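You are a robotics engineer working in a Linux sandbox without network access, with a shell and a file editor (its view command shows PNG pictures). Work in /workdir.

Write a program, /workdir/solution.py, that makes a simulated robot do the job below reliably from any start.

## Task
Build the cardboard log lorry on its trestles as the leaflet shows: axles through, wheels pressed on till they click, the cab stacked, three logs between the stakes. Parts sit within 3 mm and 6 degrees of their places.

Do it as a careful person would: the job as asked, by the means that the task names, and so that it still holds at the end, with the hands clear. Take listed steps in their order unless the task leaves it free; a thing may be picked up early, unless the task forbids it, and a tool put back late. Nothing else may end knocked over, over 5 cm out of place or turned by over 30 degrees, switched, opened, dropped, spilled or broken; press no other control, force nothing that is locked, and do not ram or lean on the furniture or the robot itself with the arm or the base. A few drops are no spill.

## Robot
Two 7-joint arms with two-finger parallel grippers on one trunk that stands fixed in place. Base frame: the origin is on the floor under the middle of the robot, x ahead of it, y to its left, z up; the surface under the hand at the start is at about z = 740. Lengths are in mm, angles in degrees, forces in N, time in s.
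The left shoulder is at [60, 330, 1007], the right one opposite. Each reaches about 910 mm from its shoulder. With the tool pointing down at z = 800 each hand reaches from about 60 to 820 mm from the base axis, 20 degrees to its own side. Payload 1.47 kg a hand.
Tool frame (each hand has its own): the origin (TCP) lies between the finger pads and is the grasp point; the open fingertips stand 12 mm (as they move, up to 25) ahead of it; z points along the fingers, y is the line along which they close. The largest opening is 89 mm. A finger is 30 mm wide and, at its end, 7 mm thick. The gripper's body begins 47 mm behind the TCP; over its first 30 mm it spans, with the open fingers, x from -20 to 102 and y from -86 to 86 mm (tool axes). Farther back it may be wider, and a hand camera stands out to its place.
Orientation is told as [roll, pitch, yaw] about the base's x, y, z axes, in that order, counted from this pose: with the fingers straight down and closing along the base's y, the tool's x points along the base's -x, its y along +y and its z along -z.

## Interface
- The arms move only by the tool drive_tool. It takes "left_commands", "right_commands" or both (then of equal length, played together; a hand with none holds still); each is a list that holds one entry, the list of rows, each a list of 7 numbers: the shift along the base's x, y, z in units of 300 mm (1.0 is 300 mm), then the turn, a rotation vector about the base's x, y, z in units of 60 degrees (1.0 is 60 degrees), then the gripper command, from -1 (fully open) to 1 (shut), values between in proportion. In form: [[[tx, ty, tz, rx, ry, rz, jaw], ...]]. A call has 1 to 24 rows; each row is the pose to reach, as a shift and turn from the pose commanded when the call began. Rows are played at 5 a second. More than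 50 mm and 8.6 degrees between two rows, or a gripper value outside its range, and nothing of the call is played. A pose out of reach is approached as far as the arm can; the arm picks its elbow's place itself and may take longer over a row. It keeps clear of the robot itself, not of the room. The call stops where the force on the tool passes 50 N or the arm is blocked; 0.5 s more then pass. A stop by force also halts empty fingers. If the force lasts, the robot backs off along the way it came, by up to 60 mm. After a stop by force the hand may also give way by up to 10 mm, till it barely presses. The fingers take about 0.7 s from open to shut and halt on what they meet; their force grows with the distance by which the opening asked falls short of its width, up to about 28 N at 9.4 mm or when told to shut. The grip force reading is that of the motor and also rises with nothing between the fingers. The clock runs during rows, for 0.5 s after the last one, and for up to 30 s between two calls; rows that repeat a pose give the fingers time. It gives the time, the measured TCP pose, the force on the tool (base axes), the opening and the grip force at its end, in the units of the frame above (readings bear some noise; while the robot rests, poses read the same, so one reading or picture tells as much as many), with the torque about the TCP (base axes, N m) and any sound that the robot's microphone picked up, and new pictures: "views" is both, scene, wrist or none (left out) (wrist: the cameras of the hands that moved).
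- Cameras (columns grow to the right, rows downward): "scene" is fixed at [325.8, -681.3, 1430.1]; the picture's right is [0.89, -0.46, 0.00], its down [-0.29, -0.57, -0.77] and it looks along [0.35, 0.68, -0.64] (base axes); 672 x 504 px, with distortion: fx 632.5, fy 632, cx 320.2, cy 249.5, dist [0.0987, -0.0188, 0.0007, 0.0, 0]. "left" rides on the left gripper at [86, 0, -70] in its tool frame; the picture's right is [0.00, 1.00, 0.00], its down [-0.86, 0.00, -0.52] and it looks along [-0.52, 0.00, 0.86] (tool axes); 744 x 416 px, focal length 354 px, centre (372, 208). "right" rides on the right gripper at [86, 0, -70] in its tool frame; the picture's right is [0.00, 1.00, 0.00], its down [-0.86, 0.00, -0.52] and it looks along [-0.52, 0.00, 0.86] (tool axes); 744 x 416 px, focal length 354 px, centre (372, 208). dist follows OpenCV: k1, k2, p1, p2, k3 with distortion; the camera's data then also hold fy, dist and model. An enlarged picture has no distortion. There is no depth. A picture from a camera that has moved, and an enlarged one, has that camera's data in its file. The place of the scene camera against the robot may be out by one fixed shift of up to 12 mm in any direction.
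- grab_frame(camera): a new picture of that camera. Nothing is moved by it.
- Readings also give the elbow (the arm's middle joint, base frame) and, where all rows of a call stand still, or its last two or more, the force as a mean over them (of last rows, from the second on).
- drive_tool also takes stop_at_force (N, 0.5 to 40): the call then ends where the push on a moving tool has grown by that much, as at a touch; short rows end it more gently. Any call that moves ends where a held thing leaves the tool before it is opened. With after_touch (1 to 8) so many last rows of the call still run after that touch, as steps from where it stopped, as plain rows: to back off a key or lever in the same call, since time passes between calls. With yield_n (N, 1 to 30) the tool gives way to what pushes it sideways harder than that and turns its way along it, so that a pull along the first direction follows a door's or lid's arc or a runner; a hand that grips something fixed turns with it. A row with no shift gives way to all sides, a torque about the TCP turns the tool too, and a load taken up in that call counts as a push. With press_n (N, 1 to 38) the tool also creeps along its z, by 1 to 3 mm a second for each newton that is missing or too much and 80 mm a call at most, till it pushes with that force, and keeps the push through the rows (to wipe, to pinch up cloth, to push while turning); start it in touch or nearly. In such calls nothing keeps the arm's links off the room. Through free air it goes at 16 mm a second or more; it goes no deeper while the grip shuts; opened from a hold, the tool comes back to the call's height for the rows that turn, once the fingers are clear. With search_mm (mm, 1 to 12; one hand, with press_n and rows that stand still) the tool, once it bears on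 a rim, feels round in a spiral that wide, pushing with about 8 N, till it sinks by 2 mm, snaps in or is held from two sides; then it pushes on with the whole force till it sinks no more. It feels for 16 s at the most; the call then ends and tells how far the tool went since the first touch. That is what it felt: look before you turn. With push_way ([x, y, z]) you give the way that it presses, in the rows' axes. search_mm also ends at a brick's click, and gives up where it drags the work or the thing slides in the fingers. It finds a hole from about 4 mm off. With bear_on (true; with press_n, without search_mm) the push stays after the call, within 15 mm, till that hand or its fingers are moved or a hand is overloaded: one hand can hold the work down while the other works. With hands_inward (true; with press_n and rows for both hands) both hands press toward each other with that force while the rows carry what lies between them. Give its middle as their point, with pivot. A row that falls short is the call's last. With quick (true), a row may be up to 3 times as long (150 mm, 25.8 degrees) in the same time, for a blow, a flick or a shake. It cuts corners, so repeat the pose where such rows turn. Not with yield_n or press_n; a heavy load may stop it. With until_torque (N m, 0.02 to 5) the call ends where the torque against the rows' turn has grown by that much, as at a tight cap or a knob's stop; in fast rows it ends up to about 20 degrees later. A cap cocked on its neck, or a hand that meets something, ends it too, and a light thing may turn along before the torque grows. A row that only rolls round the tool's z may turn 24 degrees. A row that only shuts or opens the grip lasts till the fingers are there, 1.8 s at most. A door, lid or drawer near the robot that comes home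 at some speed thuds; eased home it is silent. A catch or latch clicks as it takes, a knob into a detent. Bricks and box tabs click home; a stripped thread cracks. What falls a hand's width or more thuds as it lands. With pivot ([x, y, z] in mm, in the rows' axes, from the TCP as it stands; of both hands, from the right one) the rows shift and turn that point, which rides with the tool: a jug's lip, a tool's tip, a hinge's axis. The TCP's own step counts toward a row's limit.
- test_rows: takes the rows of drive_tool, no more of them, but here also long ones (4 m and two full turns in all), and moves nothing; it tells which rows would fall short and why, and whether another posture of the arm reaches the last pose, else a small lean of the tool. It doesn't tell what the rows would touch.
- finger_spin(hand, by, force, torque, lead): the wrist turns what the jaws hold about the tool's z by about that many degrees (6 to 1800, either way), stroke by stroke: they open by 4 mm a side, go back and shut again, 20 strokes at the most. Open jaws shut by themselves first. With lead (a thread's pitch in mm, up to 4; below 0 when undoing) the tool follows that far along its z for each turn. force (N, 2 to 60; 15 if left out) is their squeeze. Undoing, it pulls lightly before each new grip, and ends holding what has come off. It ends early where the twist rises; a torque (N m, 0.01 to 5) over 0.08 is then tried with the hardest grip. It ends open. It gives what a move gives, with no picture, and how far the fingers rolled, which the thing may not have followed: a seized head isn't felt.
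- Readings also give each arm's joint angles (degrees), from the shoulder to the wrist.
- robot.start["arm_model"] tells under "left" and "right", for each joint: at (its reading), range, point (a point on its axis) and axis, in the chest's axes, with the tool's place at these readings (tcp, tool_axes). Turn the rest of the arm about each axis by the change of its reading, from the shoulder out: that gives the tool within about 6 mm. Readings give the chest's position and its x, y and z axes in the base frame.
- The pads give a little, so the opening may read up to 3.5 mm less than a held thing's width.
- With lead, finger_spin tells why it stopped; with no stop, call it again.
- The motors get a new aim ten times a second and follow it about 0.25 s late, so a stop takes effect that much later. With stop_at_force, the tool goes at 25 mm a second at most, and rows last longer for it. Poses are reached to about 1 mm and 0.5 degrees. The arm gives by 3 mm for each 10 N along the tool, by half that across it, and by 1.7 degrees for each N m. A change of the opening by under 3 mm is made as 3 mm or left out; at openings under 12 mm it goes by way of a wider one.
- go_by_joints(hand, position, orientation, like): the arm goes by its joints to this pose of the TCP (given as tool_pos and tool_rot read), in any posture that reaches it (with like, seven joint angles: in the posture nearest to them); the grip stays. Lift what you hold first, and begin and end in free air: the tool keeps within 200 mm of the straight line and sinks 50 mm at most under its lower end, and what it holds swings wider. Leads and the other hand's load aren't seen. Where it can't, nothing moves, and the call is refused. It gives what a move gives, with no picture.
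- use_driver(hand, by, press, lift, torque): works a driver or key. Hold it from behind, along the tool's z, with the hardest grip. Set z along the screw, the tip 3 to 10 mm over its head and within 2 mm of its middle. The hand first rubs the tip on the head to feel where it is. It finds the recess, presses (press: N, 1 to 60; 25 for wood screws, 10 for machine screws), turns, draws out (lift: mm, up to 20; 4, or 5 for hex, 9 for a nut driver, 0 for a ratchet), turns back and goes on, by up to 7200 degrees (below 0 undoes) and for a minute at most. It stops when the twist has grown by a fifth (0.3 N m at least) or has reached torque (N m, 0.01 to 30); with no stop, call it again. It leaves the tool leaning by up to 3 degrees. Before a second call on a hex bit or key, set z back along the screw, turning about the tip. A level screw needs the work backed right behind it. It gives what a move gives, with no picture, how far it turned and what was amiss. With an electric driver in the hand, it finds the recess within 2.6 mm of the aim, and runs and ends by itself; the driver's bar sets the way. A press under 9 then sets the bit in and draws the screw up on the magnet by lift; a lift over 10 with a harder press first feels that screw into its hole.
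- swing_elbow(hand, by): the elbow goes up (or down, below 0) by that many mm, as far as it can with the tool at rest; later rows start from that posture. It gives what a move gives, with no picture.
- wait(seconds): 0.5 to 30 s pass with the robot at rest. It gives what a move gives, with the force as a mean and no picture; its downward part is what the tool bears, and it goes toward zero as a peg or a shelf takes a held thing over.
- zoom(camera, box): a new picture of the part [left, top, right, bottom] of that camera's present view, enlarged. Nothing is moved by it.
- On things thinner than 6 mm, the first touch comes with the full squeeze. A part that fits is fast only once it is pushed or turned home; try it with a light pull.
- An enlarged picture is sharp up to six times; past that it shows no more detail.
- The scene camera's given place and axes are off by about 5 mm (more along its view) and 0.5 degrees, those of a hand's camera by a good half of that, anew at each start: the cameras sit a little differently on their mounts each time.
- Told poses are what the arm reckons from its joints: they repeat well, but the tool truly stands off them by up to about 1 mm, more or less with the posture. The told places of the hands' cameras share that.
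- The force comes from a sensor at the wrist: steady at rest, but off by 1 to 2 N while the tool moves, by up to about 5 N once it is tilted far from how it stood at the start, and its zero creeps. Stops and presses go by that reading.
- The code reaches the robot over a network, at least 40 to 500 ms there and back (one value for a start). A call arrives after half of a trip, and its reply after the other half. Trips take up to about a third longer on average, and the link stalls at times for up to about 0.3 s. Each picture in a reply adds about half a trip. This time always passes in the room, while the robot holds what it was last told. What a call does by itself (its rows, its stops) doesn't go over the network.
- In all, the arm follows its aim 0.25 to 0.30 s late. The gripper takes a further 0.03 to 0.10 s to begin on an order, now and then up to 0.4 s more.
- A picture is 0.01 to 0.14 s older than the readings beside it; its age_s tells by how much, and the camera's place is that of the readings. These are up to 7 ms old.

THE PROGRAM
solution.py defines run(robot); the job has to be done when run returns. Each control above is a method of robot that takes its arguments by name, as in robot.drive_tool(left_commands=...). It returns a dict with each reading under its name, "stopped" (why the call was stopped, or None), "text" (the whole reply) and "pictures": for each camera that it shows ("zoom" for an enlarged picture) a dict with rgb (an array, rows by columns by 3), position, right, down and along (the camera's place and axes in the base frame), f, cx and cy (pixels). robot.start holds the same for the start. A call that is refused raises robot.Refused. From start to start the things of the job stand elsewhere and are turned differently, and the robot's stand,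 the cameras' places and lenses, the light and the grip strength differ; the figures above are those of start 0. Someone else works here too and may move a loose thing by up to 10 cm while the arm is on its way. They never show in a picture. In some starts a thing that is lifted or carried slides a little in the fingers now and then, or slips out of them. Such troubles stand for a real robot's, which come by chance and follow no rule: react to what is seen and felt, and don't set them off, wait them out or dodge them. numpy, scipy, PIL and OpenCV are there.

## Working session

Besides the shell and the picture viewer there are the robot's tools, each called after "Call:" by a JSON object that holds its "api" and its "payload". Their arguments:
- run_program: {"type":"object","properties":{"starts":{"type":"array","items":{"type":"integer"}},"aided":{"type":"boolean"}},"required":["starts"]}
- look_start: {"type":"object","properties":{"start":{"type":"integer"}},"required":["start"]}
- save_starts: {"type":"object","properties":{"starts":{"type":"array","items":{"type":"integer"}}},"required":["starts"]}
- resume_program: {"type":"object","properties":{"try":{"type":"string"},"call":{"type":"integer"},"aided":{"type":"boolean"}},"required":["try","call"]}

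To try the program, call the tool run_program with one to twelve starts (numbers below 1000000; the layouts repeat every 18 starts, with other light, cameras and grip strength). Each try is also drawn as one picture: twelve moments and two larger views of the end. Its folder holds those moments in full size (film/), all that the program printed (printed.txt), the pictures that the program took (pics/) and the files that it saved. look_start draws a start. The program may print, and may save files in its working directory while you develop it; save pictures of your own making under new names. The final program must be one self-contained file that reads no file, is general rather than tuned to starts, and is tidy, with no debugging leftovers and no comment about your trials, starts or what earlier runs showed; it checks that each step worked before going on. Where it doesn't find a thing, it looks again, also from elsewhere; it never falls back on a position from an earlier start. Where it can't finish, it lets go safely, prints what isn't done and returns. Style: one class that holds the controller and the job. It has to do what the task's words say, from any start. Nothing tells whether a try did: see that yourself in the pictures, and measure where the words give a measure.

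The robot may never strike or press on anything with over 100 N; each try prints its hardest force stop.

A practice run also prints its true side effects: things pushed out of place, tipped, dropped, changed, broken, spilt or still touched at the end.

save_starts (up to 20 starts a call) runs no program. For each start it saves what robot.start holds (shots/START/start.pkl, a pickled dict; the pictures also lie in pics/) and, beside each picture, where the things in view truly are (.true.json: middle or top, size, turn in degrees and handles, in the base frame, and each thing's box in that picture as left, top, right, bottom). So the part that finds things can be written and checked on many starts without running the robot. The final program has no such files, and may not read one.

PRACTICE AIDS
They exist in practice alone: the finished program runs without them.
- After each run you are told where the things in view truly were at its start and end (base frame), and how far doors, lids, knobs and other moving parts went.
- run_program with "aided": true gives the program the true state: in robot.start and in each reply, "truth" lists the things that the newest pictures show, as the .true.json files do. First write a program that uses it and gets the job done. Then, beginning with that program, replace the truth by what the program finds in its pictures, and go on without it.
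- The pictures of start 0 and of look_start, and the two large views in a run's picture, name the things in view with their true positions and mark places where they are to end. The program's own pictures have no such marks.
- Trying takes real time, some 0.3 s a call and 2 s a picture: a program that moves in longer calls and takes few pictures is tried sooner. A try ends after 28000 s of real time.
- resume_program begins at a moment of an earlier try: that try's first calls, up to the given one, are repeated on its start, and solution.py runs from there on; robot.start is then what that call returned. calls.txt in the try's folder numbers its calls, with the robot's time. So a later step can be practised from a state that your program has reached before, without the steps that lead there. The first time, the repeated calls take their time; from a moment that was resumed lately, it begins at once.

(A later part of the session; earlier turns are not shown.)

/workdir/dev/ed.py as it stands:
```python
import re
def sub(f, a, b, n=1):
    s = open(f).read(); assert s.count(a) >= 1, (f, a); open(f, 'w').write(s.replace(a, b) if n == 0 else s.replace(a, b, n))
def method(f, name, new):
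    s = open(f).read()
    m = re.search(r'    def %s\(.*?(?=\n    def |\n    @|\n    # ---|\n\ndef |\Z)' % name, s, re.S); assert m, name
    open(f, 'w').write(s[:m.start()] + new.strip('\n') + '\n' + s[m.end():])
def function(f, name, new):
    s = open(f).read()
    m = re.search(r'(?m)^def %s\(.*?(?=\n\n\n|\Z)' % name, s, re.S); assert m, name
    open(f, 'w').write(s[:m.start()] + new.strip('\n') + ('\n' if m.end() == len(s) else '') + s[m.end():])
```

```bash
cd /workdir/dev && wc -l a_geom.py b_kit.py c_ctrl.py d_job.py dbg.py mk.py ed.py && cat a_geom.py
```

```text
  657 a_geom.py
   95 b_kit.py
  372 c_ctrl.py
  425 d_job.py
  144 dbg.py
   14 mk.py
   11 ed.py
 1718 total
"""Build the cardboard log lorry on its trestles.

All places are in the frame of the cutting mat: origin in the middle of its top, x along its short
side (away from the robot), z up. Every hand picture is located on the mat's printed grid, and parts
are located by fitting their outlines to the pictures. Poses are 4 x 4 matrices; mm, degrees, N.
"""
from types import SimpleNamespace

import cv2
import numpy as np
from scipy.ndimage import gaussian_filter1d
from scipy.optimize import least_squares
from scipy.spatial.transform import Rotation

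X, Y, Z = np.eye(3)
DOWN = np.diag([-1.0, 1.0, -1.0, 1.0])
HALF_TURN = np.diag([-1.0, -1.0, 1.0, 1.0])
SIDE = {"left": 1, "right": -1}
OTHER = {"left": "right", "right": "left"}

SHOULDERS = {"left": np.array([60.0, 330.0, 1007.0]), "right": np.array([60.0, -330.0, 1007.0])}
WRIST = (247.0, 76.0)          # the wrist's centre: behind the TCP, and beside the tool's axis
GIVE = 0.3                     # the least by which an arm gives way, mm per N
WIDE_OPEN = 89.0
TOUCH, FIRM = 4.0, 8.0         # forces at which careful moves stop
HARDEST_PRESS = 38.0
# Where a part that meets a rim is tried next: distance from the first aim, and direction.
PECKS = [(0, 0)] + [(1.2, turn) for turn in (0, 180, 90, 270)] + [(2.1, turn) for turn in (45, 225, 135, 315, 0, 180, 90, 270)]

TABLE_TOP, MAT_THICKNESS, MAT_HALF, GRID = 740.0, 8.0, np.array([150.0, 350.0]), 20.0

# The chassis' origin lies at mat level under its middle, with x toward the lorry's rear.
DECK_TOP, DECK_HALF = 44.8, (100.0, 30.0)
BORE_X, BORE_Z = (-62.0, 62.0), 23.2
DOWEL_X, DOWEL_Y, DOWEL_TOP = -52.0, 14.0, 95.8
SOCKETS, SOCKET_DEPTH = [(4.0, 23.8), (72.0, 23.8), (4.0, -23.8), (72.0, -23.8)], 12.0
LOG_X = 38.0
# Wheels and axles have their origin in the wheel's middle and their outer face toward +y.
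TYRE, WHEEL_HALF, HUB, HUB_FACE, WHEEL_Y = 21.9, 8.7, 11.0, 9.05, 39.6
SHOULDER, AXLE_TIP = 70.2, 87.0
# Cab blocks have their origin on the underside between the holes: front, rear, half width, height.
BLOCKS = {"bonnet": (-46.0, 22.0, 28.0, 22.4), "window": (-20.0, 20.0, 26.0, 20.2), "roof": (-22.0, 22.0, 28.0, 9.0)}
# Stakes and logs have their origin in the middle and lie along y: radius, half length.
RODS = {"stake": (3.0, 25.0), "log": (10.0, 55.0)}
KIT = {"bonnet": 1, "roof": 1, "window": 1, "log": 3, "axle": 2, "wheel": 2, "stake": 4}
# By how much the fingers are told to close under a part's width.
SQUEEZE = {"bonnet": 5.0, "window": 5.0, "roof": 5.0, "log": 3.5, "stake": 10.0, "wheel": 15.0, "axle": 15.0}

# The kit's colours in a picture that is balanced on the mat.
TEAL, SHADE, BLUE, RED, WOOD, BROWN, WHITE, BLACK, YELLOW = range(9)
PALETTE = np.array([(60, 135, 140), (28, 60, 66), (54, 91, 110), (190, 65, 60), (180, 168, 116), (135, 112, 76),
                    (216, 240, 226), (38, 43, 46), (130, 130, 40)], np.float32)
MAIN_COLOUR = {"chassis": WOOD, "bonnet": RED, "window": WOOD, "roof": WHITE, "log": BROWN, "stake": WOOD,
               "wheel": BLACK, "axle": BLACK}
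# What an outline looks like: a change of colour, the rim of a dark hole, a thin light line.
EDGE, HOLE, LINE = range(3)


# ---------------------------------------------------------------------------------------------- poses

def pose(place=(0, 0, 0), turn=(0, 0, 0)):
    """The pose with that origin and rotation vector."""
    out = np.eye(4)
    out[:3, :3] = cv2.Rodrigues(np.radians(np.array(turn, float)))[0]
    out[:3, 3] = place
    return out


def inv(frame):
    return np.linalg.inv(frame)


def apply(frame, points):
    return np.asarray(points, float) @ frame[:3, :3].T + frame[:3, 3]


def turn_of(frame):
    return Rotation.from_matrix(frame[:3, :3]).as_rotvec(degrees=True)


def heading(vector):
    return np.degrees(np.arctan2(vector[1], vector[0]))


def norm(vectors):
    return np.linalg.norm(vectors, axis=-1)


def unit(vectors):
    return vectors / np.maximum(norm(vectors), 1e-9)[..., None]


def angle(a, b):
    return np.degrees(np.arccos(np.clip(unit(a) @ unit(b), -1, 1)))


def swing(a, b):
    """The shortest rotation vector that takes direction a to direction b."""
    return unit(np.cross(a, b)) * angle(a, b)


def moved(frame, shift=(0, 0, 0), turn=(0, 0, 0)):
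    """The frame, shifted and turned about its own origin; both are given in the outer axes."""
    out = pose(turn=turn) @ frame
    out[:3, 3] = frame[:3, 3] + shift
    return out


def tool_at(place, yaw=0.0, lean=(0, 0, 0)):
    """The tool pointing down at that place, yawed and then leant by a rotation vector."""
    return pose(place, lean) @ pose(turn=yaw * Z) @ DOWN


def yaw_and_lean(tool):
    lean = swing(-Z, tool[:3, 2])
    return heading((pose(turn=-lean) @ tool @ DOWN)[:3, 0]), lean


def fingertip(opening):
    """How far the fingertips stand ahead of the TCP; the linkage carries them forward as they shut."""
    return np.sqrt(55.0 ** 2 - ((opening - 18.0) / 2) ** 2) - 29.8


def lattice(*axes):
    return np.stack(np.meshgrid(*axes, indexing="ij"), axis=-1).reshape(-1, len(axes))


# ---------------------------------------------------------------------------------------------- solids
# A box is (pose, low corner, high corner).

def box(frame, low, high):
    return frame, np.minimum(low, high).astype(float), np.maximum(low, high).astype(float)


def part_boxes(kind, frame):
    if kind == "chassis":
        return ([box(frame, (-DECK_HALF[0], -DECK_HALF[1], 32), (*DECK_HALF, DECK_TOP))]
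                + [box(frame, (x - 9, -DECK_HALF[1], 14), (x + 9, DECK_HALF[1], 32)) for x in BORE_X]
                + [box(frame, (s * 18, -35, 0), (s * 33, 35, 38)) for s in (-1, 1)]
                + [box(frame, (DOWEL_X - 3, s * DOWEL_Y - 3, DECK_TOP), (DOWEL_X + 3, s * DOWEL_Y + 3, DOWEL_TOP))
                   for s in (-1, 1)])
    if kind in BLOCKS:
        front, rear, half, height = BLOCKS[kind]
        return [box(frame, (front, -half, 0), (rear, half, height))]
    if kind in RODS:
        radius, half = RODS[kind]
        return [box(frame, (-radius, -half, -radius), (radius, half, radius))]
    wheel = box(frame, (-TYRE, -WHEEL_HALF, -TYRE), (TYRE, WHEEL_HALF, TYRE))
    return [wheel, box(frame, (-4, -AXLE_TIP, -4), (4, 0, 4))] if kind == "axle" else [wheel]


def finger_boxes(tool, opening, margin=0.0):
    tip, gap = fingertip(opening), opening / 2
    return [box(tool, (-half - margin, s * (gap + inner), z0), (half + margin, s * (gap + outer + margin), z1 + margin))
            for s in (-1, 1)
            for inner, outer, z0, z1, half in ((0, 7.5, tip - 12, tip, 15), (0, 13, tip - 40, tip - 12, 15),
                                               (2, 30, tip - 70, tip - 40, 17))]


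def hand_boxes(tool, opening, margin=0.0):
    """The fingers, the gripper's body, its camera, the box on its far side, and the wrist."""
    return finger_boxes(tool, opening, margin) + [
        box(tool, (-22, -86, -77), (22, 86, -47)), box(tool, (22, -50, -95), (102, 50, -47)),
        box(tool, (-72, -30, -145), (0, 30, -95)), box(tool, (-46, -60, -300), (46, 60, -77))]


def skin(boxes):
    """Points all over the boxes, closer together on small ones."""
    clouds = []
    for frame, low, high in boxes:
        spacing = np.clip(np.sort(high - low)[1] / 3.5, 4, 25)
        points = lattice(*(np.linspace(a, b, int(np.ceil((b - a) / spacing)) + 1) for a, b in zip(low, high)))
        clouds.append(apply(frame, points[((points == low) | (points == high)).any(axis=1)]))
    return np.vstack(clouds)


def distances(points, boxes):
    """Each point's distance from the nearest box; below zero inside one."""
    out = np.full(points.shape[:-1], np.inf)
    for frame, low, high in boxes:
        beyond = abs((points - frame[:3, 3]) @ frame[:3, :3] - (low + high) / 2) - (high - low) / 2
        out = np.minimum(out, norm(np.maximum(beyond, 0)) + np.minimum(beyond.max(axis=-1), 0))
    return out


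def gaps(points, boxes):
    """For each box, its distance from the nearest point; far ones are only estimated."""
    middle, out = points.mean(axis=0), []
    radius = norm(points - middle).max()
    for solid in boxes:
        rough = distances(middle, [solid]) - radius
        out.append(rough if rough > 50 else distances(points, [solid]).min())
    return np.array(out)


def hidden(points, eye, boxes):
    """Which points have one of the boxes between them and the eye."""
    if not boxes:
        return np.zeros(len(points), bool)
    frames, low, high = (np.array(column) for column in zip(*boxes))
    start = (eye - frames[:, None, :3, 3]) @ frames[:, :3, :3]
    way = (points - eye) @ frames[:, :3, :3]
    way[abs(way) < 1e-9] = 1e-9
    a, b = (low[:, None] - start) / way, (high[:, None] - start) / way
    enter, leave = np.minimum(a, b).max(axis=2), np.maximum(a, b).min(axis=2)
    return ((enter < leave) & (leave > 0) & (enter < 0.99)).any(axis=0)


def middle_of(kind):
    _, low, high = part_boxes(kind, np.eye(4))[0]
    return (low + high) / 2


# The mat, the table, and the room behind the mat in which the leaflet leans.
SURROUNDINGS = [box(np.eye(4), (*-MAT_HALF, -50), (*MAT_HALF, 0)),
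                box(np.eye(4), (-900, -900, -90), (900, 900, -MAT_THICKNESS)),
                box(pose((MAT_HALF[0] + 55, 0, 0), 20 * Y), (0, -500, 0), (300, 500, 320))]


# ---------------------------------------------------------------------------------------------- outlines
# An outline is an array of rows: point (3), tangent (3), outward direction (3), look, colour inside.

def trace(points, tangents, outward, look, colour):
    return np.column_stack([*np.broadcast_arrays(points, tangents, outward), np.tile([look, colour], (len(points), 1))])


def line(start, end, outward, colour, count):
    start, end = np.array(start, float), np.array(end, float)
    return trace(np.linspace(start, end, count), unit(end - start), outward, EDGE, colour)


def ring(centre, axis, radius, colour, count, look=EDGE):
    steps = np.linspace(0, 2 * np.pi, count, endpoint=False)[:, None]
    across = np.cross(axis, X)
    radial, tangents = np.cos(steps) * X + np.sin(steps) * across, np.cos(steps) * across - np.sin(steps) * X
    return trace(centre + radius * radial, tangents, -radial if look == HOLE else radial, look, colour)


def flanks(start, end, radius, eye, colour, count):
    """The two sides of a cylinder as the eye sees them."""
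    axis = unit(end - start)
    to_eye = eye - start - axis * ((eye - start) @ axis)
    share = min(radius / max(norm(to_eye), 1e-9), 0.99)
    sides = [share * unit(to_eye) + s * np.sqrt(1 - share ** 2) * np.cross(axis, unit(to_eye)) for s in (-1, 1)]
    return np.vstack([line(start + radius * side, end + radius * side, side, colour, count) for side in sides])


def rod_end(centre, axis, radius, eye, colour, count, chamfer=(0.0, 0.0)):
    """The outer contour of a cylinder's end; the axis points out of it."""
    to_eye = unit(eye - centre)
    if -axis @ to_eye * np.hypot(*chamfer) > chamfer[1]:
        rows = ring(centre - chamfer[1] * axis, axis, radius, colour, count)
    else:
        rows = ring(centre, axis, radius - chamfer[0], colour, count)
    away = rows[:, 6:9] @ unit(to_eye - axis * (axis @ to_eye)) * np.sign(axis @ to_eye)
    rows[:, 6:9] += axis
    return rows[away < (-0.6 if chamfer[0] else -0.2)]


def rim(x0, x1, half, z, colour, spacing):
    """A level rectangle without its rounded corners."""
    nx, ny = int((x1 - x0) / spacing), int(2 * half / spacing)
    return np.vstack([line((x0 + 4, s * half, z), (x1 - 4, s * half, z), s * Y, colour, nx) for s in (-1, 1)]
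                     + [line((x, 4 - half, z), (x, half - 4, z), s * X, colour, ny) for x, s in ((x0, -1), (x1, 1))])


def grid_outline():
    reach = MAT_HALF - 12
    rows = []
    for across, along in ((0, 1), (1, 0)):
        steps = np.arange(-MAT_HALF[along], MAT_HALF[along], 4.0) + 2
        for at in np.arange(GRID - MAT_HALF[across], reach[across], GRID):
            points = at * np.eye(3)[across] + steps[abs(steps) < reach[along], None] * np.eye(3)[along]
            clear = abs(points[:, along] % GRID - GRID / 2) > 1
            rows.append(trace(points[clear], np.eye(3)[along], np.eye(3)[across], LINE, TEAL))
    return np.vstack(rows)


GRID_OUTLINE = grid_outline()


def chassis_outline(eye):
    rows = [rim(-DECK_HALF[0], DECK_HALF[0], DECK_HALF[1], DECK_TOP, WOOD, 3.0)]
    rows += [ring(np.array([x, y, DECK_TOP]), Z, 3.1, WOOD, 16, HOLE) for x, y in SOCKETS]
    feet = [np.array([DOWEL_X, s * DOWEL_Y, DECK_TOP]) for s in (-1, 1)]
    return np.vstack(rows + [flanks(foot + 20 * Z, foot + 47 * Z, 3.0, eye, WOOD, 10) for foot in feet])


def block_outline(kind, eye):
    front, rear, half, height = BLOCKS[kind]
    rows = []
    for z, out in ((height, Z), (0.0, -Z)):
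        edges = rim(front, rear, half, z, MAIN_COLOUR[kind], 2.5)
        if (eye[2] - z) * out[2] > 0:
            rows += [edges] + [ring(np.array([0, s * DOWEL_Y, z]), Z, 3.3, MAIN_COLOUR[kind], 20, HOLE) for s in (-1, 1)]
        elif kind != "roof":
            edges = edges[(unit(eye - edges[:, :3]) * edges[:, 6:9]).sum(axis=1) > 0.2][::2]
            edges[:, 6:9], edges[:, 10] = out, BLUE if kind == "window" else RED
            rows.append(edges)
    return np.vstack(rows + [np.zeros((0, 11))])


def wheel_outline(kind, eye):
    rows = [flanks(-7 * Y, 7 * Y, TYRE - 0.4, eye, BLACK, 4)]
    rows += [rod_end(s * WHEEL_HALF * Y, s * Y, TYRE, eye, BLACK, 48) for s in (-1, 1)]
    face = np.sign(eye[1]) * HUB_FACE * Y
    if unit(eye - face)[1] * np.sign(eye[1]) > 0.22:
        rows.append(ring(face, Y, HUB, YELLOW, 36))
        if kind == "wheel":
            rows.append(ring(face, Y, 2.65, YELLOW, 12, HOLE))
    if kind == "axle":
        shaft = np.vstack([flanks(-(WHEEL_HALF + 8) * Y, (2 - SHOULDER) * Y, 4.0, eye, WOOD, 24),
                           flanks(-(SHOULDER + 3) * Y, (2.5 - AXLE_TIP) * Y, 2.5, eye, WOOD, 10),
                           rod_end(-AXLE_TIP * Y, -Y, 2.5, eye, WOOD, 24, (1.1, 1.7))])
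        rows.append(shaft[~hidden(shaft[:, :3], eye, part_boxes("wheel", np.eye(4)))])
    return np.vstack(rows)


def outline(kind, eye):
    """The edges of a part that an eye (given in the part's frame) can see."""
    if kind == "mat":
        return GRID_OUTLINE
    if kind == "chassis":
        return chassis_outline(eye)
    if kind in BLOCKS:
        return block_outline(kind, eye)
    if kind not in RODS:
        return wheel_outline(kind, eye)
    (radius, half), colour = RODS[kind], MAIN_COLOUR[kind]
    chamfer = (1.1, 1.7) if kind == "stake" else (0.0, 0.0)
    return np.vstack([flanks((3 - half) * Y, (half - 3) * Y, radius, eye, colour, 22)]
                     + [rod_end(s * half * Y, s * Y, radius, eye, colour, 24, chamfer) for s in (-1, 1)])


# ---------------------------------------------------------------------------------------------- pictures
< truncated lines 345-384 >
... rows."""
    eye = view.pose[:3, 3]
    rows = outline(kind, apply(inv(part), eye))
    points = apply(part, rows[:, :3])
    keep = in_picture(view, points)
    keep[keep] = ~hidden(points[keep], eye, view.blockers + list(others))
    rows, points = rows[keep], points[keep]
    pixels, depth = project(view, points)
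    tangents, outward = (project(view, points + 0.1 * rows[:, k:k + 3] @ part[:3, :3].T)[0] - pixels for k in (3, 6))
    normals = unit(tangents)[:, ::-1] * [1, -1]
    normals *= np.where((normals * outward).sum(axis=1) < 0, -1, 1)[:, None]
    return points, pixels, normals, depth, rows


def edge_offsets(view, pixels, normals, reach, looks):
    """For each outline pixel, how far along its normal the matching edge lies (NaN without one)."""
    span = np.ceil(reach.max()) + 5
    steps = np.arange(-span, span + 0.1, 0.5)
    across = pixels[:, None] + normals[:, None] * steps[:, None]
    along = normals[:, None, ::-1] * [1, -1]
    profile = sum(sample(view.rgb, across + k * along) for k in (-1.5, 0, 1.5)) / 3
    mat = is_mat(profile)
    if looks[0] == LINE:
        light = np.log(profile.sum(axis=2) + 10)
        strength = -gaussian_filter1d(light, 2.6, axis=1, order=2, mode="nearest", truncate=6) * 2500
        fitting = np.roll(mat, 8, axis=1) & np.roll(mat, -8, axis=1)
    else:
        slope = -2 * gaussian_filter1d(profile, 2, axis=1, order=1, mode="nearest")
        strength = norm(slope)
        fitting = (looks[:, None] == EDGE) | (slope.sum(axis=2) > 0.3 * strength)
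        fitting &= ~(np.roll(mat, 4, axis=1) & np.roll(mat, -4, axis=1)
                     & (np.roll(profile[..., 2] / (profile[..., 1] + 1), 4, axis=1) < 1.2))
    peak = (strength >= np.roll(strength, 1, axis=1)) & (strength > np.roll(strength, -1, axis=1))
    peak &= fitting & (strength > 3) & (abs(steps) <= reach[:, None])
    best = (peak * np.sqrt(abs(strength)) * np.exp(-(steps / reach[:, None]) ** 2)).argmax(axis=1).clip(1, len(steps) - 2)
    index = np.arange(len(best))
    a, b, c = (strength[index, best + k] for k in (-1, 0, 1))
    return np.where(peak[index, best], steps[best] + 0.25 * (a - c) / np.minimum(a - 2 * b + c, -1e-6), np.nan)


def fit(views, kind, guess, spread, axes=None, others=(), squash=None, reaches=(2.5, 1.5, 0.8, 0.5, 0.5)):
    """Fit a part's outline to the views; `others` are boxes that may hide it.

    The pose may leave the guess by about `spread`: three shifts along `axes` and three turns about them.
    A gripped part may be narrower along the y of those axes, by about the share `squash`.
    Returns the pose, the share of the outline in sight that lies on edges, and the number of such points.
    """
    axes = pose(guess[:3, 3]) if axes is None else axes
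    to_axes = np.eye(7)
    to_axes[:6, :6] = np.kron(np.eye(2), axes[:3, :3].T)
    to_axes[:3, 3:6] = axes[:3, :3].T @ np.radians(np.cross(np.eye(3), axes[:3, 3] - guess[:3, 3])).T
    stiffness = to_axes.T @ np.diag(1 / np.square([*spread, 1e-6 if squash is None else 0.05])) @ to_axes
    jaw = axes[:3, 1]
    change, part, matched, total = np.zeros(7), guess, 0, 1
    for reach in reaches:
        shape = part
        if squash is not None:
            middle = apply(part, middle_of(kind))
            narrow = np.eye(4)
            narrow[:3] -= (squash + change[6]) * np.outer(jaw, [*jaw, -jaw @ middle])
            shape = narrow @ part
        slopes, errors, blurs = [], [], []
        total = 0
        for view in views:
            points, pixels, normals, depth, rows = visible_outline(view, kind, shape, others)
            if len(points) == 0:
                continue
            total += len(points)
            scale = view.f / depth
            offsets = edge_offsets(view, pixels, normals, np.maximum(reach * scale, 1.8), rows[:, 9])
            pull = np.column_stack([normals, -(normals * (pixels - view.centre)).sum(axis=1) / view.f]) @ view.pose[:3, :3].T
            squeeze = np.zeros(len(points)) if squash is None else (pull @ jaw) * ((middle - points) @ jaw)
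            found = np.isfinite(offsets)
            slopes.append(np.column_stack([pull, np.radians(np.cross(points - part[:3, 3], pull)), squeeze])[found])
            errors.append((offsets / scale)[found])
            blurs.append(np.hypot(0.2 * reach, 0.35 / scale)[found])
        if total == 0:
            return guess, 0.0, 0
        slopes, errors, blurs = np.vstack(slopes), np.concatenate(errors), np.concatenate(blurs)
        step = np.zeros(7)
        for softness in (4, 2, 1, 1, 1, 1):
            misses = (errors - slopes @ step) / blurs
            weights = 0.25 / blurs ** 2 / (1 + (misses / softness) ** 2) ** 1.5
            step = np.linalg.solve((slopes.T * weights) @ slopes + stiffness,
                                   slopes.T @ (weights * errors) - stiffness @ change)
        change += step
        part = moved(part, step[:3], step[3:6])
        matched = int((abs(misses) < 2).sum())
    return part, matched / total, matched


def fit_held(views, kind, expected, tool, others, squash):
    """Fit a part that may have slid or turned between the fingers' pads. Returns what `fit` does."""
    best = (-np.inf, None)
    for x, z, turn in sorted(lattice((0, -8, 8), (0, -8, 8), (0, -16, 16)), key=norm):
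        guess = tool @ pose((x, 0, z + 18), turn * Y) @ pose(-18 * Z) @ inv(tool) @ expected
        found, share, count = fit(views, kind, guess, (4, 0.15, 4, 0.4, 8, 0.4), tool, others, squash, (4, 3, 2, 1.2, 0.7, 0.5, 0.4))
        score = count * (1.7 - 0.7 / max(share, 0.01)) - 0.6 * norm((found - expected)[:3, 3])
        if score > best[0]:
            best = (score, (found, share, count))
        if share > 0.85 and count > 50:
            break
    return best[1]


def likeness(views, kind, part, shifts, slack, others=()):
    """For each shift of the part, the share of its outline with its colour inside and another outside.

    Also returns the number of outline points in sight.
    """
    hits, total = np.zeros(len(shifts)), 0
    for view in views:
        points, _, normals, depth, rows = visible_outline(view, kind, part, others)
        if len(points) > 2:
            pixels = project(view, points[::2] + shifts[:, None])[0]
            probe = (normals * (slack * view.f / depth)[:, None])[::2]
            inside, wanted = sample(view.colours, pixels - probe, cv2.INTER_NEAREST), rows[::2, 10]
            own = (inside == wanted) | (np.isin(inside, (WOOD, BROWN)) & np.isin(wanted, (WOOD, BROWN)))
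            contrast = abs(sample(view.rgb, pixels - probe) - sample(view.rgb, pixels + probe)).sum(axis=2)
            hits += (own * np.minimum(contrast / 60, 1)).sum(axis=1)
            total += len(probe)
    return hits / max(total, 20), 2 * total


def resting_poses(kind):
    """The ways in which a part can rest on level ground, the likelier first, each with its distinct yaws."""
    half, full = np.arange(0, 180, 6), np.arange(0, 360, 6)
    if kind == "chassis":
        return [(np.eye(4), full)]
    if kind == "axle":
        return [(pose(TYRE * Z), full), (pose(23 * Z, 13.7 * X), full), (pose(WHEEL_HALF * Z, -90 * X), [0])]
    if kind == "wheel":
        return [(pose(TYRE * Z), half), (pose(WHEEL_HALF * Z, 90 * X), [0])]
    if kind in RODS:
        radius, length = RODS[kind]
        rests = [(pose(1.15 * radius * Z), np.arange(0, 180, 4)), (pose(length * Z, 90 * X), [0])]
        return rests if kind == "log" else rests[::-1]
    _, low, high = part_boxes(kind, np.eye(4))[0]
    if kind == "roof":
        return [(pose(8 * Z), half), (np.eye(4), half)]
    turns = [0 * X, 90 * X, 90 * Y, -90 * Y]
    return [(pose(abs(apply(pose(turn=turn), high - low)[2]) / 2 * Z, turn) @ pose(-middle_of(kind)),
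             full if kind == "bonnet" or turn.any() else half) for turn in turns]


def likely_places(views, kind, height, step):
    """Places on and round the mat where most views show the part's colours at that height."""
    xs, ys = (np.arange(-half, half, step) for half in MAT_HALF + (-20 if kind == "chassis" else 70))
    places = lattice(xs, ys, [height])
    own = {WOOD: [WOOD, BROWN], BLACK: [BLACK, YELLOW]}.get(MAIN_COLOUR[kind], [MAIN_COLOUR[kind]])
    votes = sights = blue = teal = 0
    for view in views:
        seen = in_picture(view, places)
        seen[seen] = ~hidden(places[seen], view.pose[:3, 3], view.blockers)
        shown = np.full(len(places), -1)
        shown[seen] = view.colours[tuple(project(view, places[seen])[0].round().astype(int).T[::-1])]
        votes = votes + np.isin(shown, own + [BLUE, RED] * (kind == "window"))
        sights, blue, teal = sights + seen, blue + (shown == BLUE), teal + (shown == TEAL)

    def around(values, width):
        return cv2.blur(values.reshape(len(xs), len(ys)).astype(np.float32), (int(width / step) | 1,) * 2).ravel()

    _, low, high = part_boxes(kind, np.eye(4))[0]
    likely = around((votes >= 0.6 * sights) & (sights >= 2), 0.6 * (high - low)[:2].min()) > 0.75
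    if kind == "window":
        likely &= around(around(blue > 0, 10) > 0.8, 70) > 1e-4
    elif MAIN_COLOUR[kind] in (WOOD, BROWN):
        likely &= around(teal > 0, 120) > 0.02
    return places[likely]


def candidates(views, kind, rest, yaws, others):
    """The poses, best first, in which a part resting that way may stand in the views."""
    slack = 1.5 if kind == "stake" else 3.0
    middle = apply(rest, middle_of(kind))
    places = likely_places(views, kind, middle[2], 1.2 * slack)
    places = places[distances(places, others) > 0]
    tiles = np.unique(places[:, :2] // 36, axis=0, return_inverse=True)[1].ravel()
    found = []
    for tile in range(tiles.max(initial=-1) + 1):
        group = places[tiles == tile]
        centre = group.mean(axis=0)
        near = [view for view in views if in_picture(view, centre)]
        best = (0.0, None)
        for yaw in yaws:
            part = pose(centre, yaw * Z) @ pose(-middle) @ rest
            scores = likeness(near, kind, part, group - centre, slack)[0]
            if scores.max() > best[0]:
                best = (scores.max(), moved(part, group[scores.argmax()] - centre))
        if best[0] > 0.25:
            found.append(best)
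    return [part for _, part in sorted(found, key=lambda entry: -entry[0])]


def find(views, kind, count, others, rests):
    """Up to that many parts of a kind, outside the boxes of the other things."""
    found = []
    for rest, yaws in rests:
        fits = []
        for guess in candidates(views, kind, rest, yaws, others)[:2 * count + 2]:
            part = fit(views, kind, guess, (8, 8, 6, 8, 8, 8), others=others, reaches=(6, 4, 3, 2, 1.2, 0.8))[0]
            score, points = likeness(views, kind, part, np.zeros((1, 3)), 1.5, others)
            fits.append((score[0] * (points > 60), part))
        for score, part in sorted(fits, key=lambda entry: -entry[0]):
            taken = list(others) + [solid for known in found for solid in part_boxes(kind, known)]
            if score > 0.55 and distances(apply(part, [middle_of(kind)]), taken)[0] > 1:
                found.append(part)
            if len(found) == count:
                return found
    return found


def jaw_middle(views, mount, opening):
    """Where on the tool's y axis a camera with that mount sees the middle between the fingers."""
    across = np.arange(-70, 70.01, 0.1)
    points = lattice([15], across, fingertip(opening) - np.arange(4, 10)).reshape(len(across), -1, 3)
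    pixels = project(SimpleNamespace(pose=mount, f=views[0].f, centre=views[0].centre), points)[0]
    light = np.median([sample(view.rgb[..., 1], pixels).mean(axis=1) for view in views], axis=0)
    slope = gaussian_filter1d(np.minimum(light, 100), 3, order=1)
    mirrored = np.convolve(slope, slope)[len(across) - 61:len(across) + 60]
    return (mirrored.argmin() - 60) * 0.05


def plan_view(view, image, half, cell):
    """An image laid onto the mat's plane (rows along x), with the cells in sight."""
    xs, ys = (np.arange(-h, h + cell / 2, cell) for h in half)
    points = lattice(xs, ys, [0.0]).reshape(len(xs), len(ys), 3)
    return sample(image, project(view, points)[0]), in_picture(view, points)


def grid_shift(view):
    """By how much (less than half a square) the grid seems shifted from where the view expects it."""
    light = np.log(view.rgb.sum(axis=2) + 10)
    mat = cv2.erode(is_mat(view.rgb).astype(np.uint8), np.ones((7, 7), np.uint8))
    ridges, seen = plan_view(view, (light - cv2.GaussianBlur(light, (0, 0), 2)) * mat, MAT_HALF, 0.5)
    period = int(GRID / 0.5)
    shift = np.zeros(3)
    for axis in (0, 1):
        folded = (ridges * seen).sum(axis=1 - axis)[:-1].reshape(-1, period).sum(axis=0)
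        shift[axis] = (gaussian_filter1d(folded, 2.5, mode="wrap").argmax() * 0.5 + GRID / 2) % GRID - GRID / 2
    return shift


def mat_place(views, reach, yaws):
    """The mat's pose within that reach of the origin, from where the views show its colour and where not."""
    cell = 2.0
    evidence = 0
    for view in views:
        mat, seen = plan_view(view, is_mat(view.rgb).astype(np.float32), MAT_HALF + reach + 30, cell)
        bright = plan_view(view, view.rgb[..., 0], MAT_HALF + reach + 30, cell)[0] > 70
        evidence = evidence + seen * np.where(mat > 0.5, 1.0, -0.6 * bright)
    middle = (np.array(evidence.shape) - 1) / 2
    size = tuple(int(v) + 1 for v in 2 * MAT_HALF[::-1] / cell)
    best = (-np.inf, np.eye(4))
    for yaw in yaws:
        turned = cv2.warpAffine(evidence, cv2.getRotationMatrix2D(tuple(middle[::-1]), -yaw, 1), evidence.shape[::-1])
        score = cv2.boxFilter(turned, -1, size, normalize=False, borderType=cv2.BORDER_CONSTANT)
        place = (np.array(np.unravel_index(score.argmax(), score.shape)) - middle) * cell
        if score.max() > best[0]:
            best = (score.max(), pose(turn=yaw * Z) @ pose((*place, 0)))
    return best[1], best[0] * cell ** 2 / (4 * MAT_HALF.prod())


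def locate(view, doubt):
    """Correct the view's pose on the grid. With much doubt (mm), work outward from the nearest lines."""
    points = GRID_OUTLINE[in_picture(view, GRID_OUTLINE[:, :3]), :3]
    if len(points) < 200:
        return False
    guess = view.pose
    for stage, share in enumerate((0.12, 0.3, 0.6, 1.0) if doubt > 2 else (1.0,)):
        view.range = np.quantile(norm(points - guess[:3, 3]), share) + 1
        if stage == 0 and doubt > 2:
            view.pose = pose(-grid_shift(view)) @ view.pose
        near = pose(points[norm(points - guess[:3, 3]) < view.range].mean(axis=0))
        found, _, count = fit([view], "mat", np.eye(4), doubt * np.array([1, 1, 0.8, 0.1, 0.1, 0.25]), near,
                              reaches=(4, 2.5, 1.2, 0.6, 0.6))
        view.pose = inv(found) @ view.pose
    view.range = np.inf
    if doubt > 6:
        view.pose = pose(-GRID * np.round(mat_place([view], 24, [0])[0][:3, 3] / GRID)) @ view.pose
    if count < 150:
        view.pose = guess
    return count >= 150
```

```bash
cd /workdir/dev && cat b_kit.py
```

```text
# ---------------------------------------------------------------------------------------------- the kit

def leaflet_steps():
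    """The parts' seats in the leaflet's order, in the chassis' frame.

    A part comes in from the side `way`, meets the lorry `mouth` mm before its seat, and is let go
    the first of `shorts` before its seat that leaves the fingers room.
    """
    def seat(name, kind, place, way, mouth, shorts, turn=(0, 0, 0)):
        return SimpleNamespace(name=name, kind=kind, pose=pose(place, turn), way=way, mouth=mouth, shorts=shorts,
                               part=None, done=False)

    ends = list(zip(("front", "rear"), BORE_X))
    seats = [seat(end + " axle", "axle", (x, WHEEL_Y, BORE_Z), Y, AXLE_TIP + DECK_HALF[1] - WHEEL_Y, (10, 14, 20))
             for end, x in ends]
    seats += [seat(end + " wheel", "wheel", (x, -WHEEL_Y, BORE_Z), -Y, AXLE_TIP - SHOULDER, (6, 8), 180 * Z)
              for end, x in ends]
    level = DECK_TOP
    for kind, (_, _, _, height) in BLOCKS.items():
        seats.append(seat(kind, kind, (DOWEL_X, 0, level), Z, DOWEL_TOP - level, (0.5, 2, 4)))
        level += height
    seats += [seat(f"stake {k + 1}", "stake", (x, y, DECK_TOP - SOCKET_DEPTH + RODS["stake"][1]), Z, SOCKET_DEPTH,
                   (1.5, 3), 90 * X) for k, (x, y) in enumerate(SOCKETS)]
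    stake_tops = DECK_TOP - SOCKET_DEPTH + 2 * RODS["stake"][1]
    for k, (y, rise) in enumerate(((-10.3, 10.0), (10.3, 10.0), (0.0, 27.1))):
        seats.append(seat(f"log {k + 1}", "log", (LOG_X, y, DECK_TOP + rise), Z, stake_tops + 10 - DECK_TOP - rise,
                          (0.5, 2, 4, 6, 9, 13), 90 * Z))
    return seats


def holder_boxes(kind, frame):
    """The chocks, cradle or stand that keeps a part as it is laid out."""
    ground = pose(frame[:3, 3] * [1, 1, 0], heading(level(kind, frame)[:3, 0]) * Z)
    upright = abs(frame[2, 1]) > 0.1
    if kind == "stake" and upright:
        return [box(ground, (-13, -13, 0), (13, 13, 12.5))]
    if kind == "log" and not upright:
        return [box(ground, (-16, s * 30, 0), (16, s * 44, 14)) for s in (-1, 1)]
    if kind == "roof" and frame[2, 3] > 4:
        return [box(ground, (-20, -26, 0), (20, 26, 8))]
    if kind in ("wheel", "axle") and not upright:
        return [box(ground, (-23, -13, 0), (23, 13, 6))] + [box(ground, (-11, -59, 0), (11, -48, 27))] * (kind == "axle")
    return []


def level(kind, frame):
    """A round part's pose, rolled about its axis till its x is level."""
    if kind in BLOCKS:
        return frame
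    axis = frame[:3, 1]
    side = unit(np.cross(axis, Z if abs(axis[2]) < 0.95 else Y))
    out = frame.copy()
    out[:3, :3] = np.column_stack([side, axis, np.cross(side, axis)])
    return out


def symmetries(kind):
    """The turns that leave a part looking the same."""
    flips = [np.eye(4)] + [HALF_TURN] * (kind not in ("bonnet", "axle", "wheel"))
    return [flip @ pose(turn=roll * Y) for flip in flips for roll in ([0] if kind in BLOCKS else range(0, 360, 10))]


def grasps(kind):
    """The ways to hold a part: the tool's pose in the part's frame, the width held, and a cost."""
    def hold(point, yaw, lean, width, across=0.0, cost=0.0):
        """The fingers' end edge passes through the point, `across` from its middle toward the camera."""
        return tool_at(point, yaw, -lean * X) @ pose((-across, 0, -fingertip(width))), width, cost

    if kind in BLOCKS:
        front, rear, half, height = BLOCKS[kind]
        point = ((front + rear) / 2, 0, max(height - 11, 2.5))
        return [hold(point, yaw, 0, rear - front if yaw % 180 else 2 * half, across, abs(across) / 4)
                for yaw in (0, 90, 180, 270) for across in (0, -8, 8)]
    if kind == "log":
        return [hold(-4 * Z, 90, 0, 20)]
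    if kind == "stake":
        return ([hold(11 * Y, 90, 90, 6)] + [hold(12 * Y, yaw, lean, 6, 0, 2) for yaw in (90, 270) for lean in (70, 50)]
                + [hold((0, 17, -1.8), yaw, lean, 6, across, 12) for yaw, across in ((90, -15), (270, 15)) for lean in (30, 45)])
    return [hold((0, y, z), 90, lean, 2 * TYRE, 15, cost) for y, z, lean, cost in ((-9, 7.5, 45, 0), (-7.5, 8, 60, 6), (-5, 6, 45, 9))]


def pusher(hub):
    """The shut tool with its fingers' rounded edge on the outer face of a wheel at that pose."""
    return hub @ tool_at((HUB_FACE - 1) * Y, 90, -35 * X) @ pose((-15, 0, -fingertip(0)))


def offset(kind, part, goal):
    """How far (mm, degrees) a part is from the goal."""
    if kind in BLOCKS:
        turn = min(norm(turn_of(inv(goal) @ part @ same)) for same in symmetries(kind))
    else:
        turn = min(angle(part[:3, :3] @ same[:3, 1], goal[:3, 1]) for same in symmetries(kind))
    return norm(part[:3, 3] - goal[:3, 3]), turn
```

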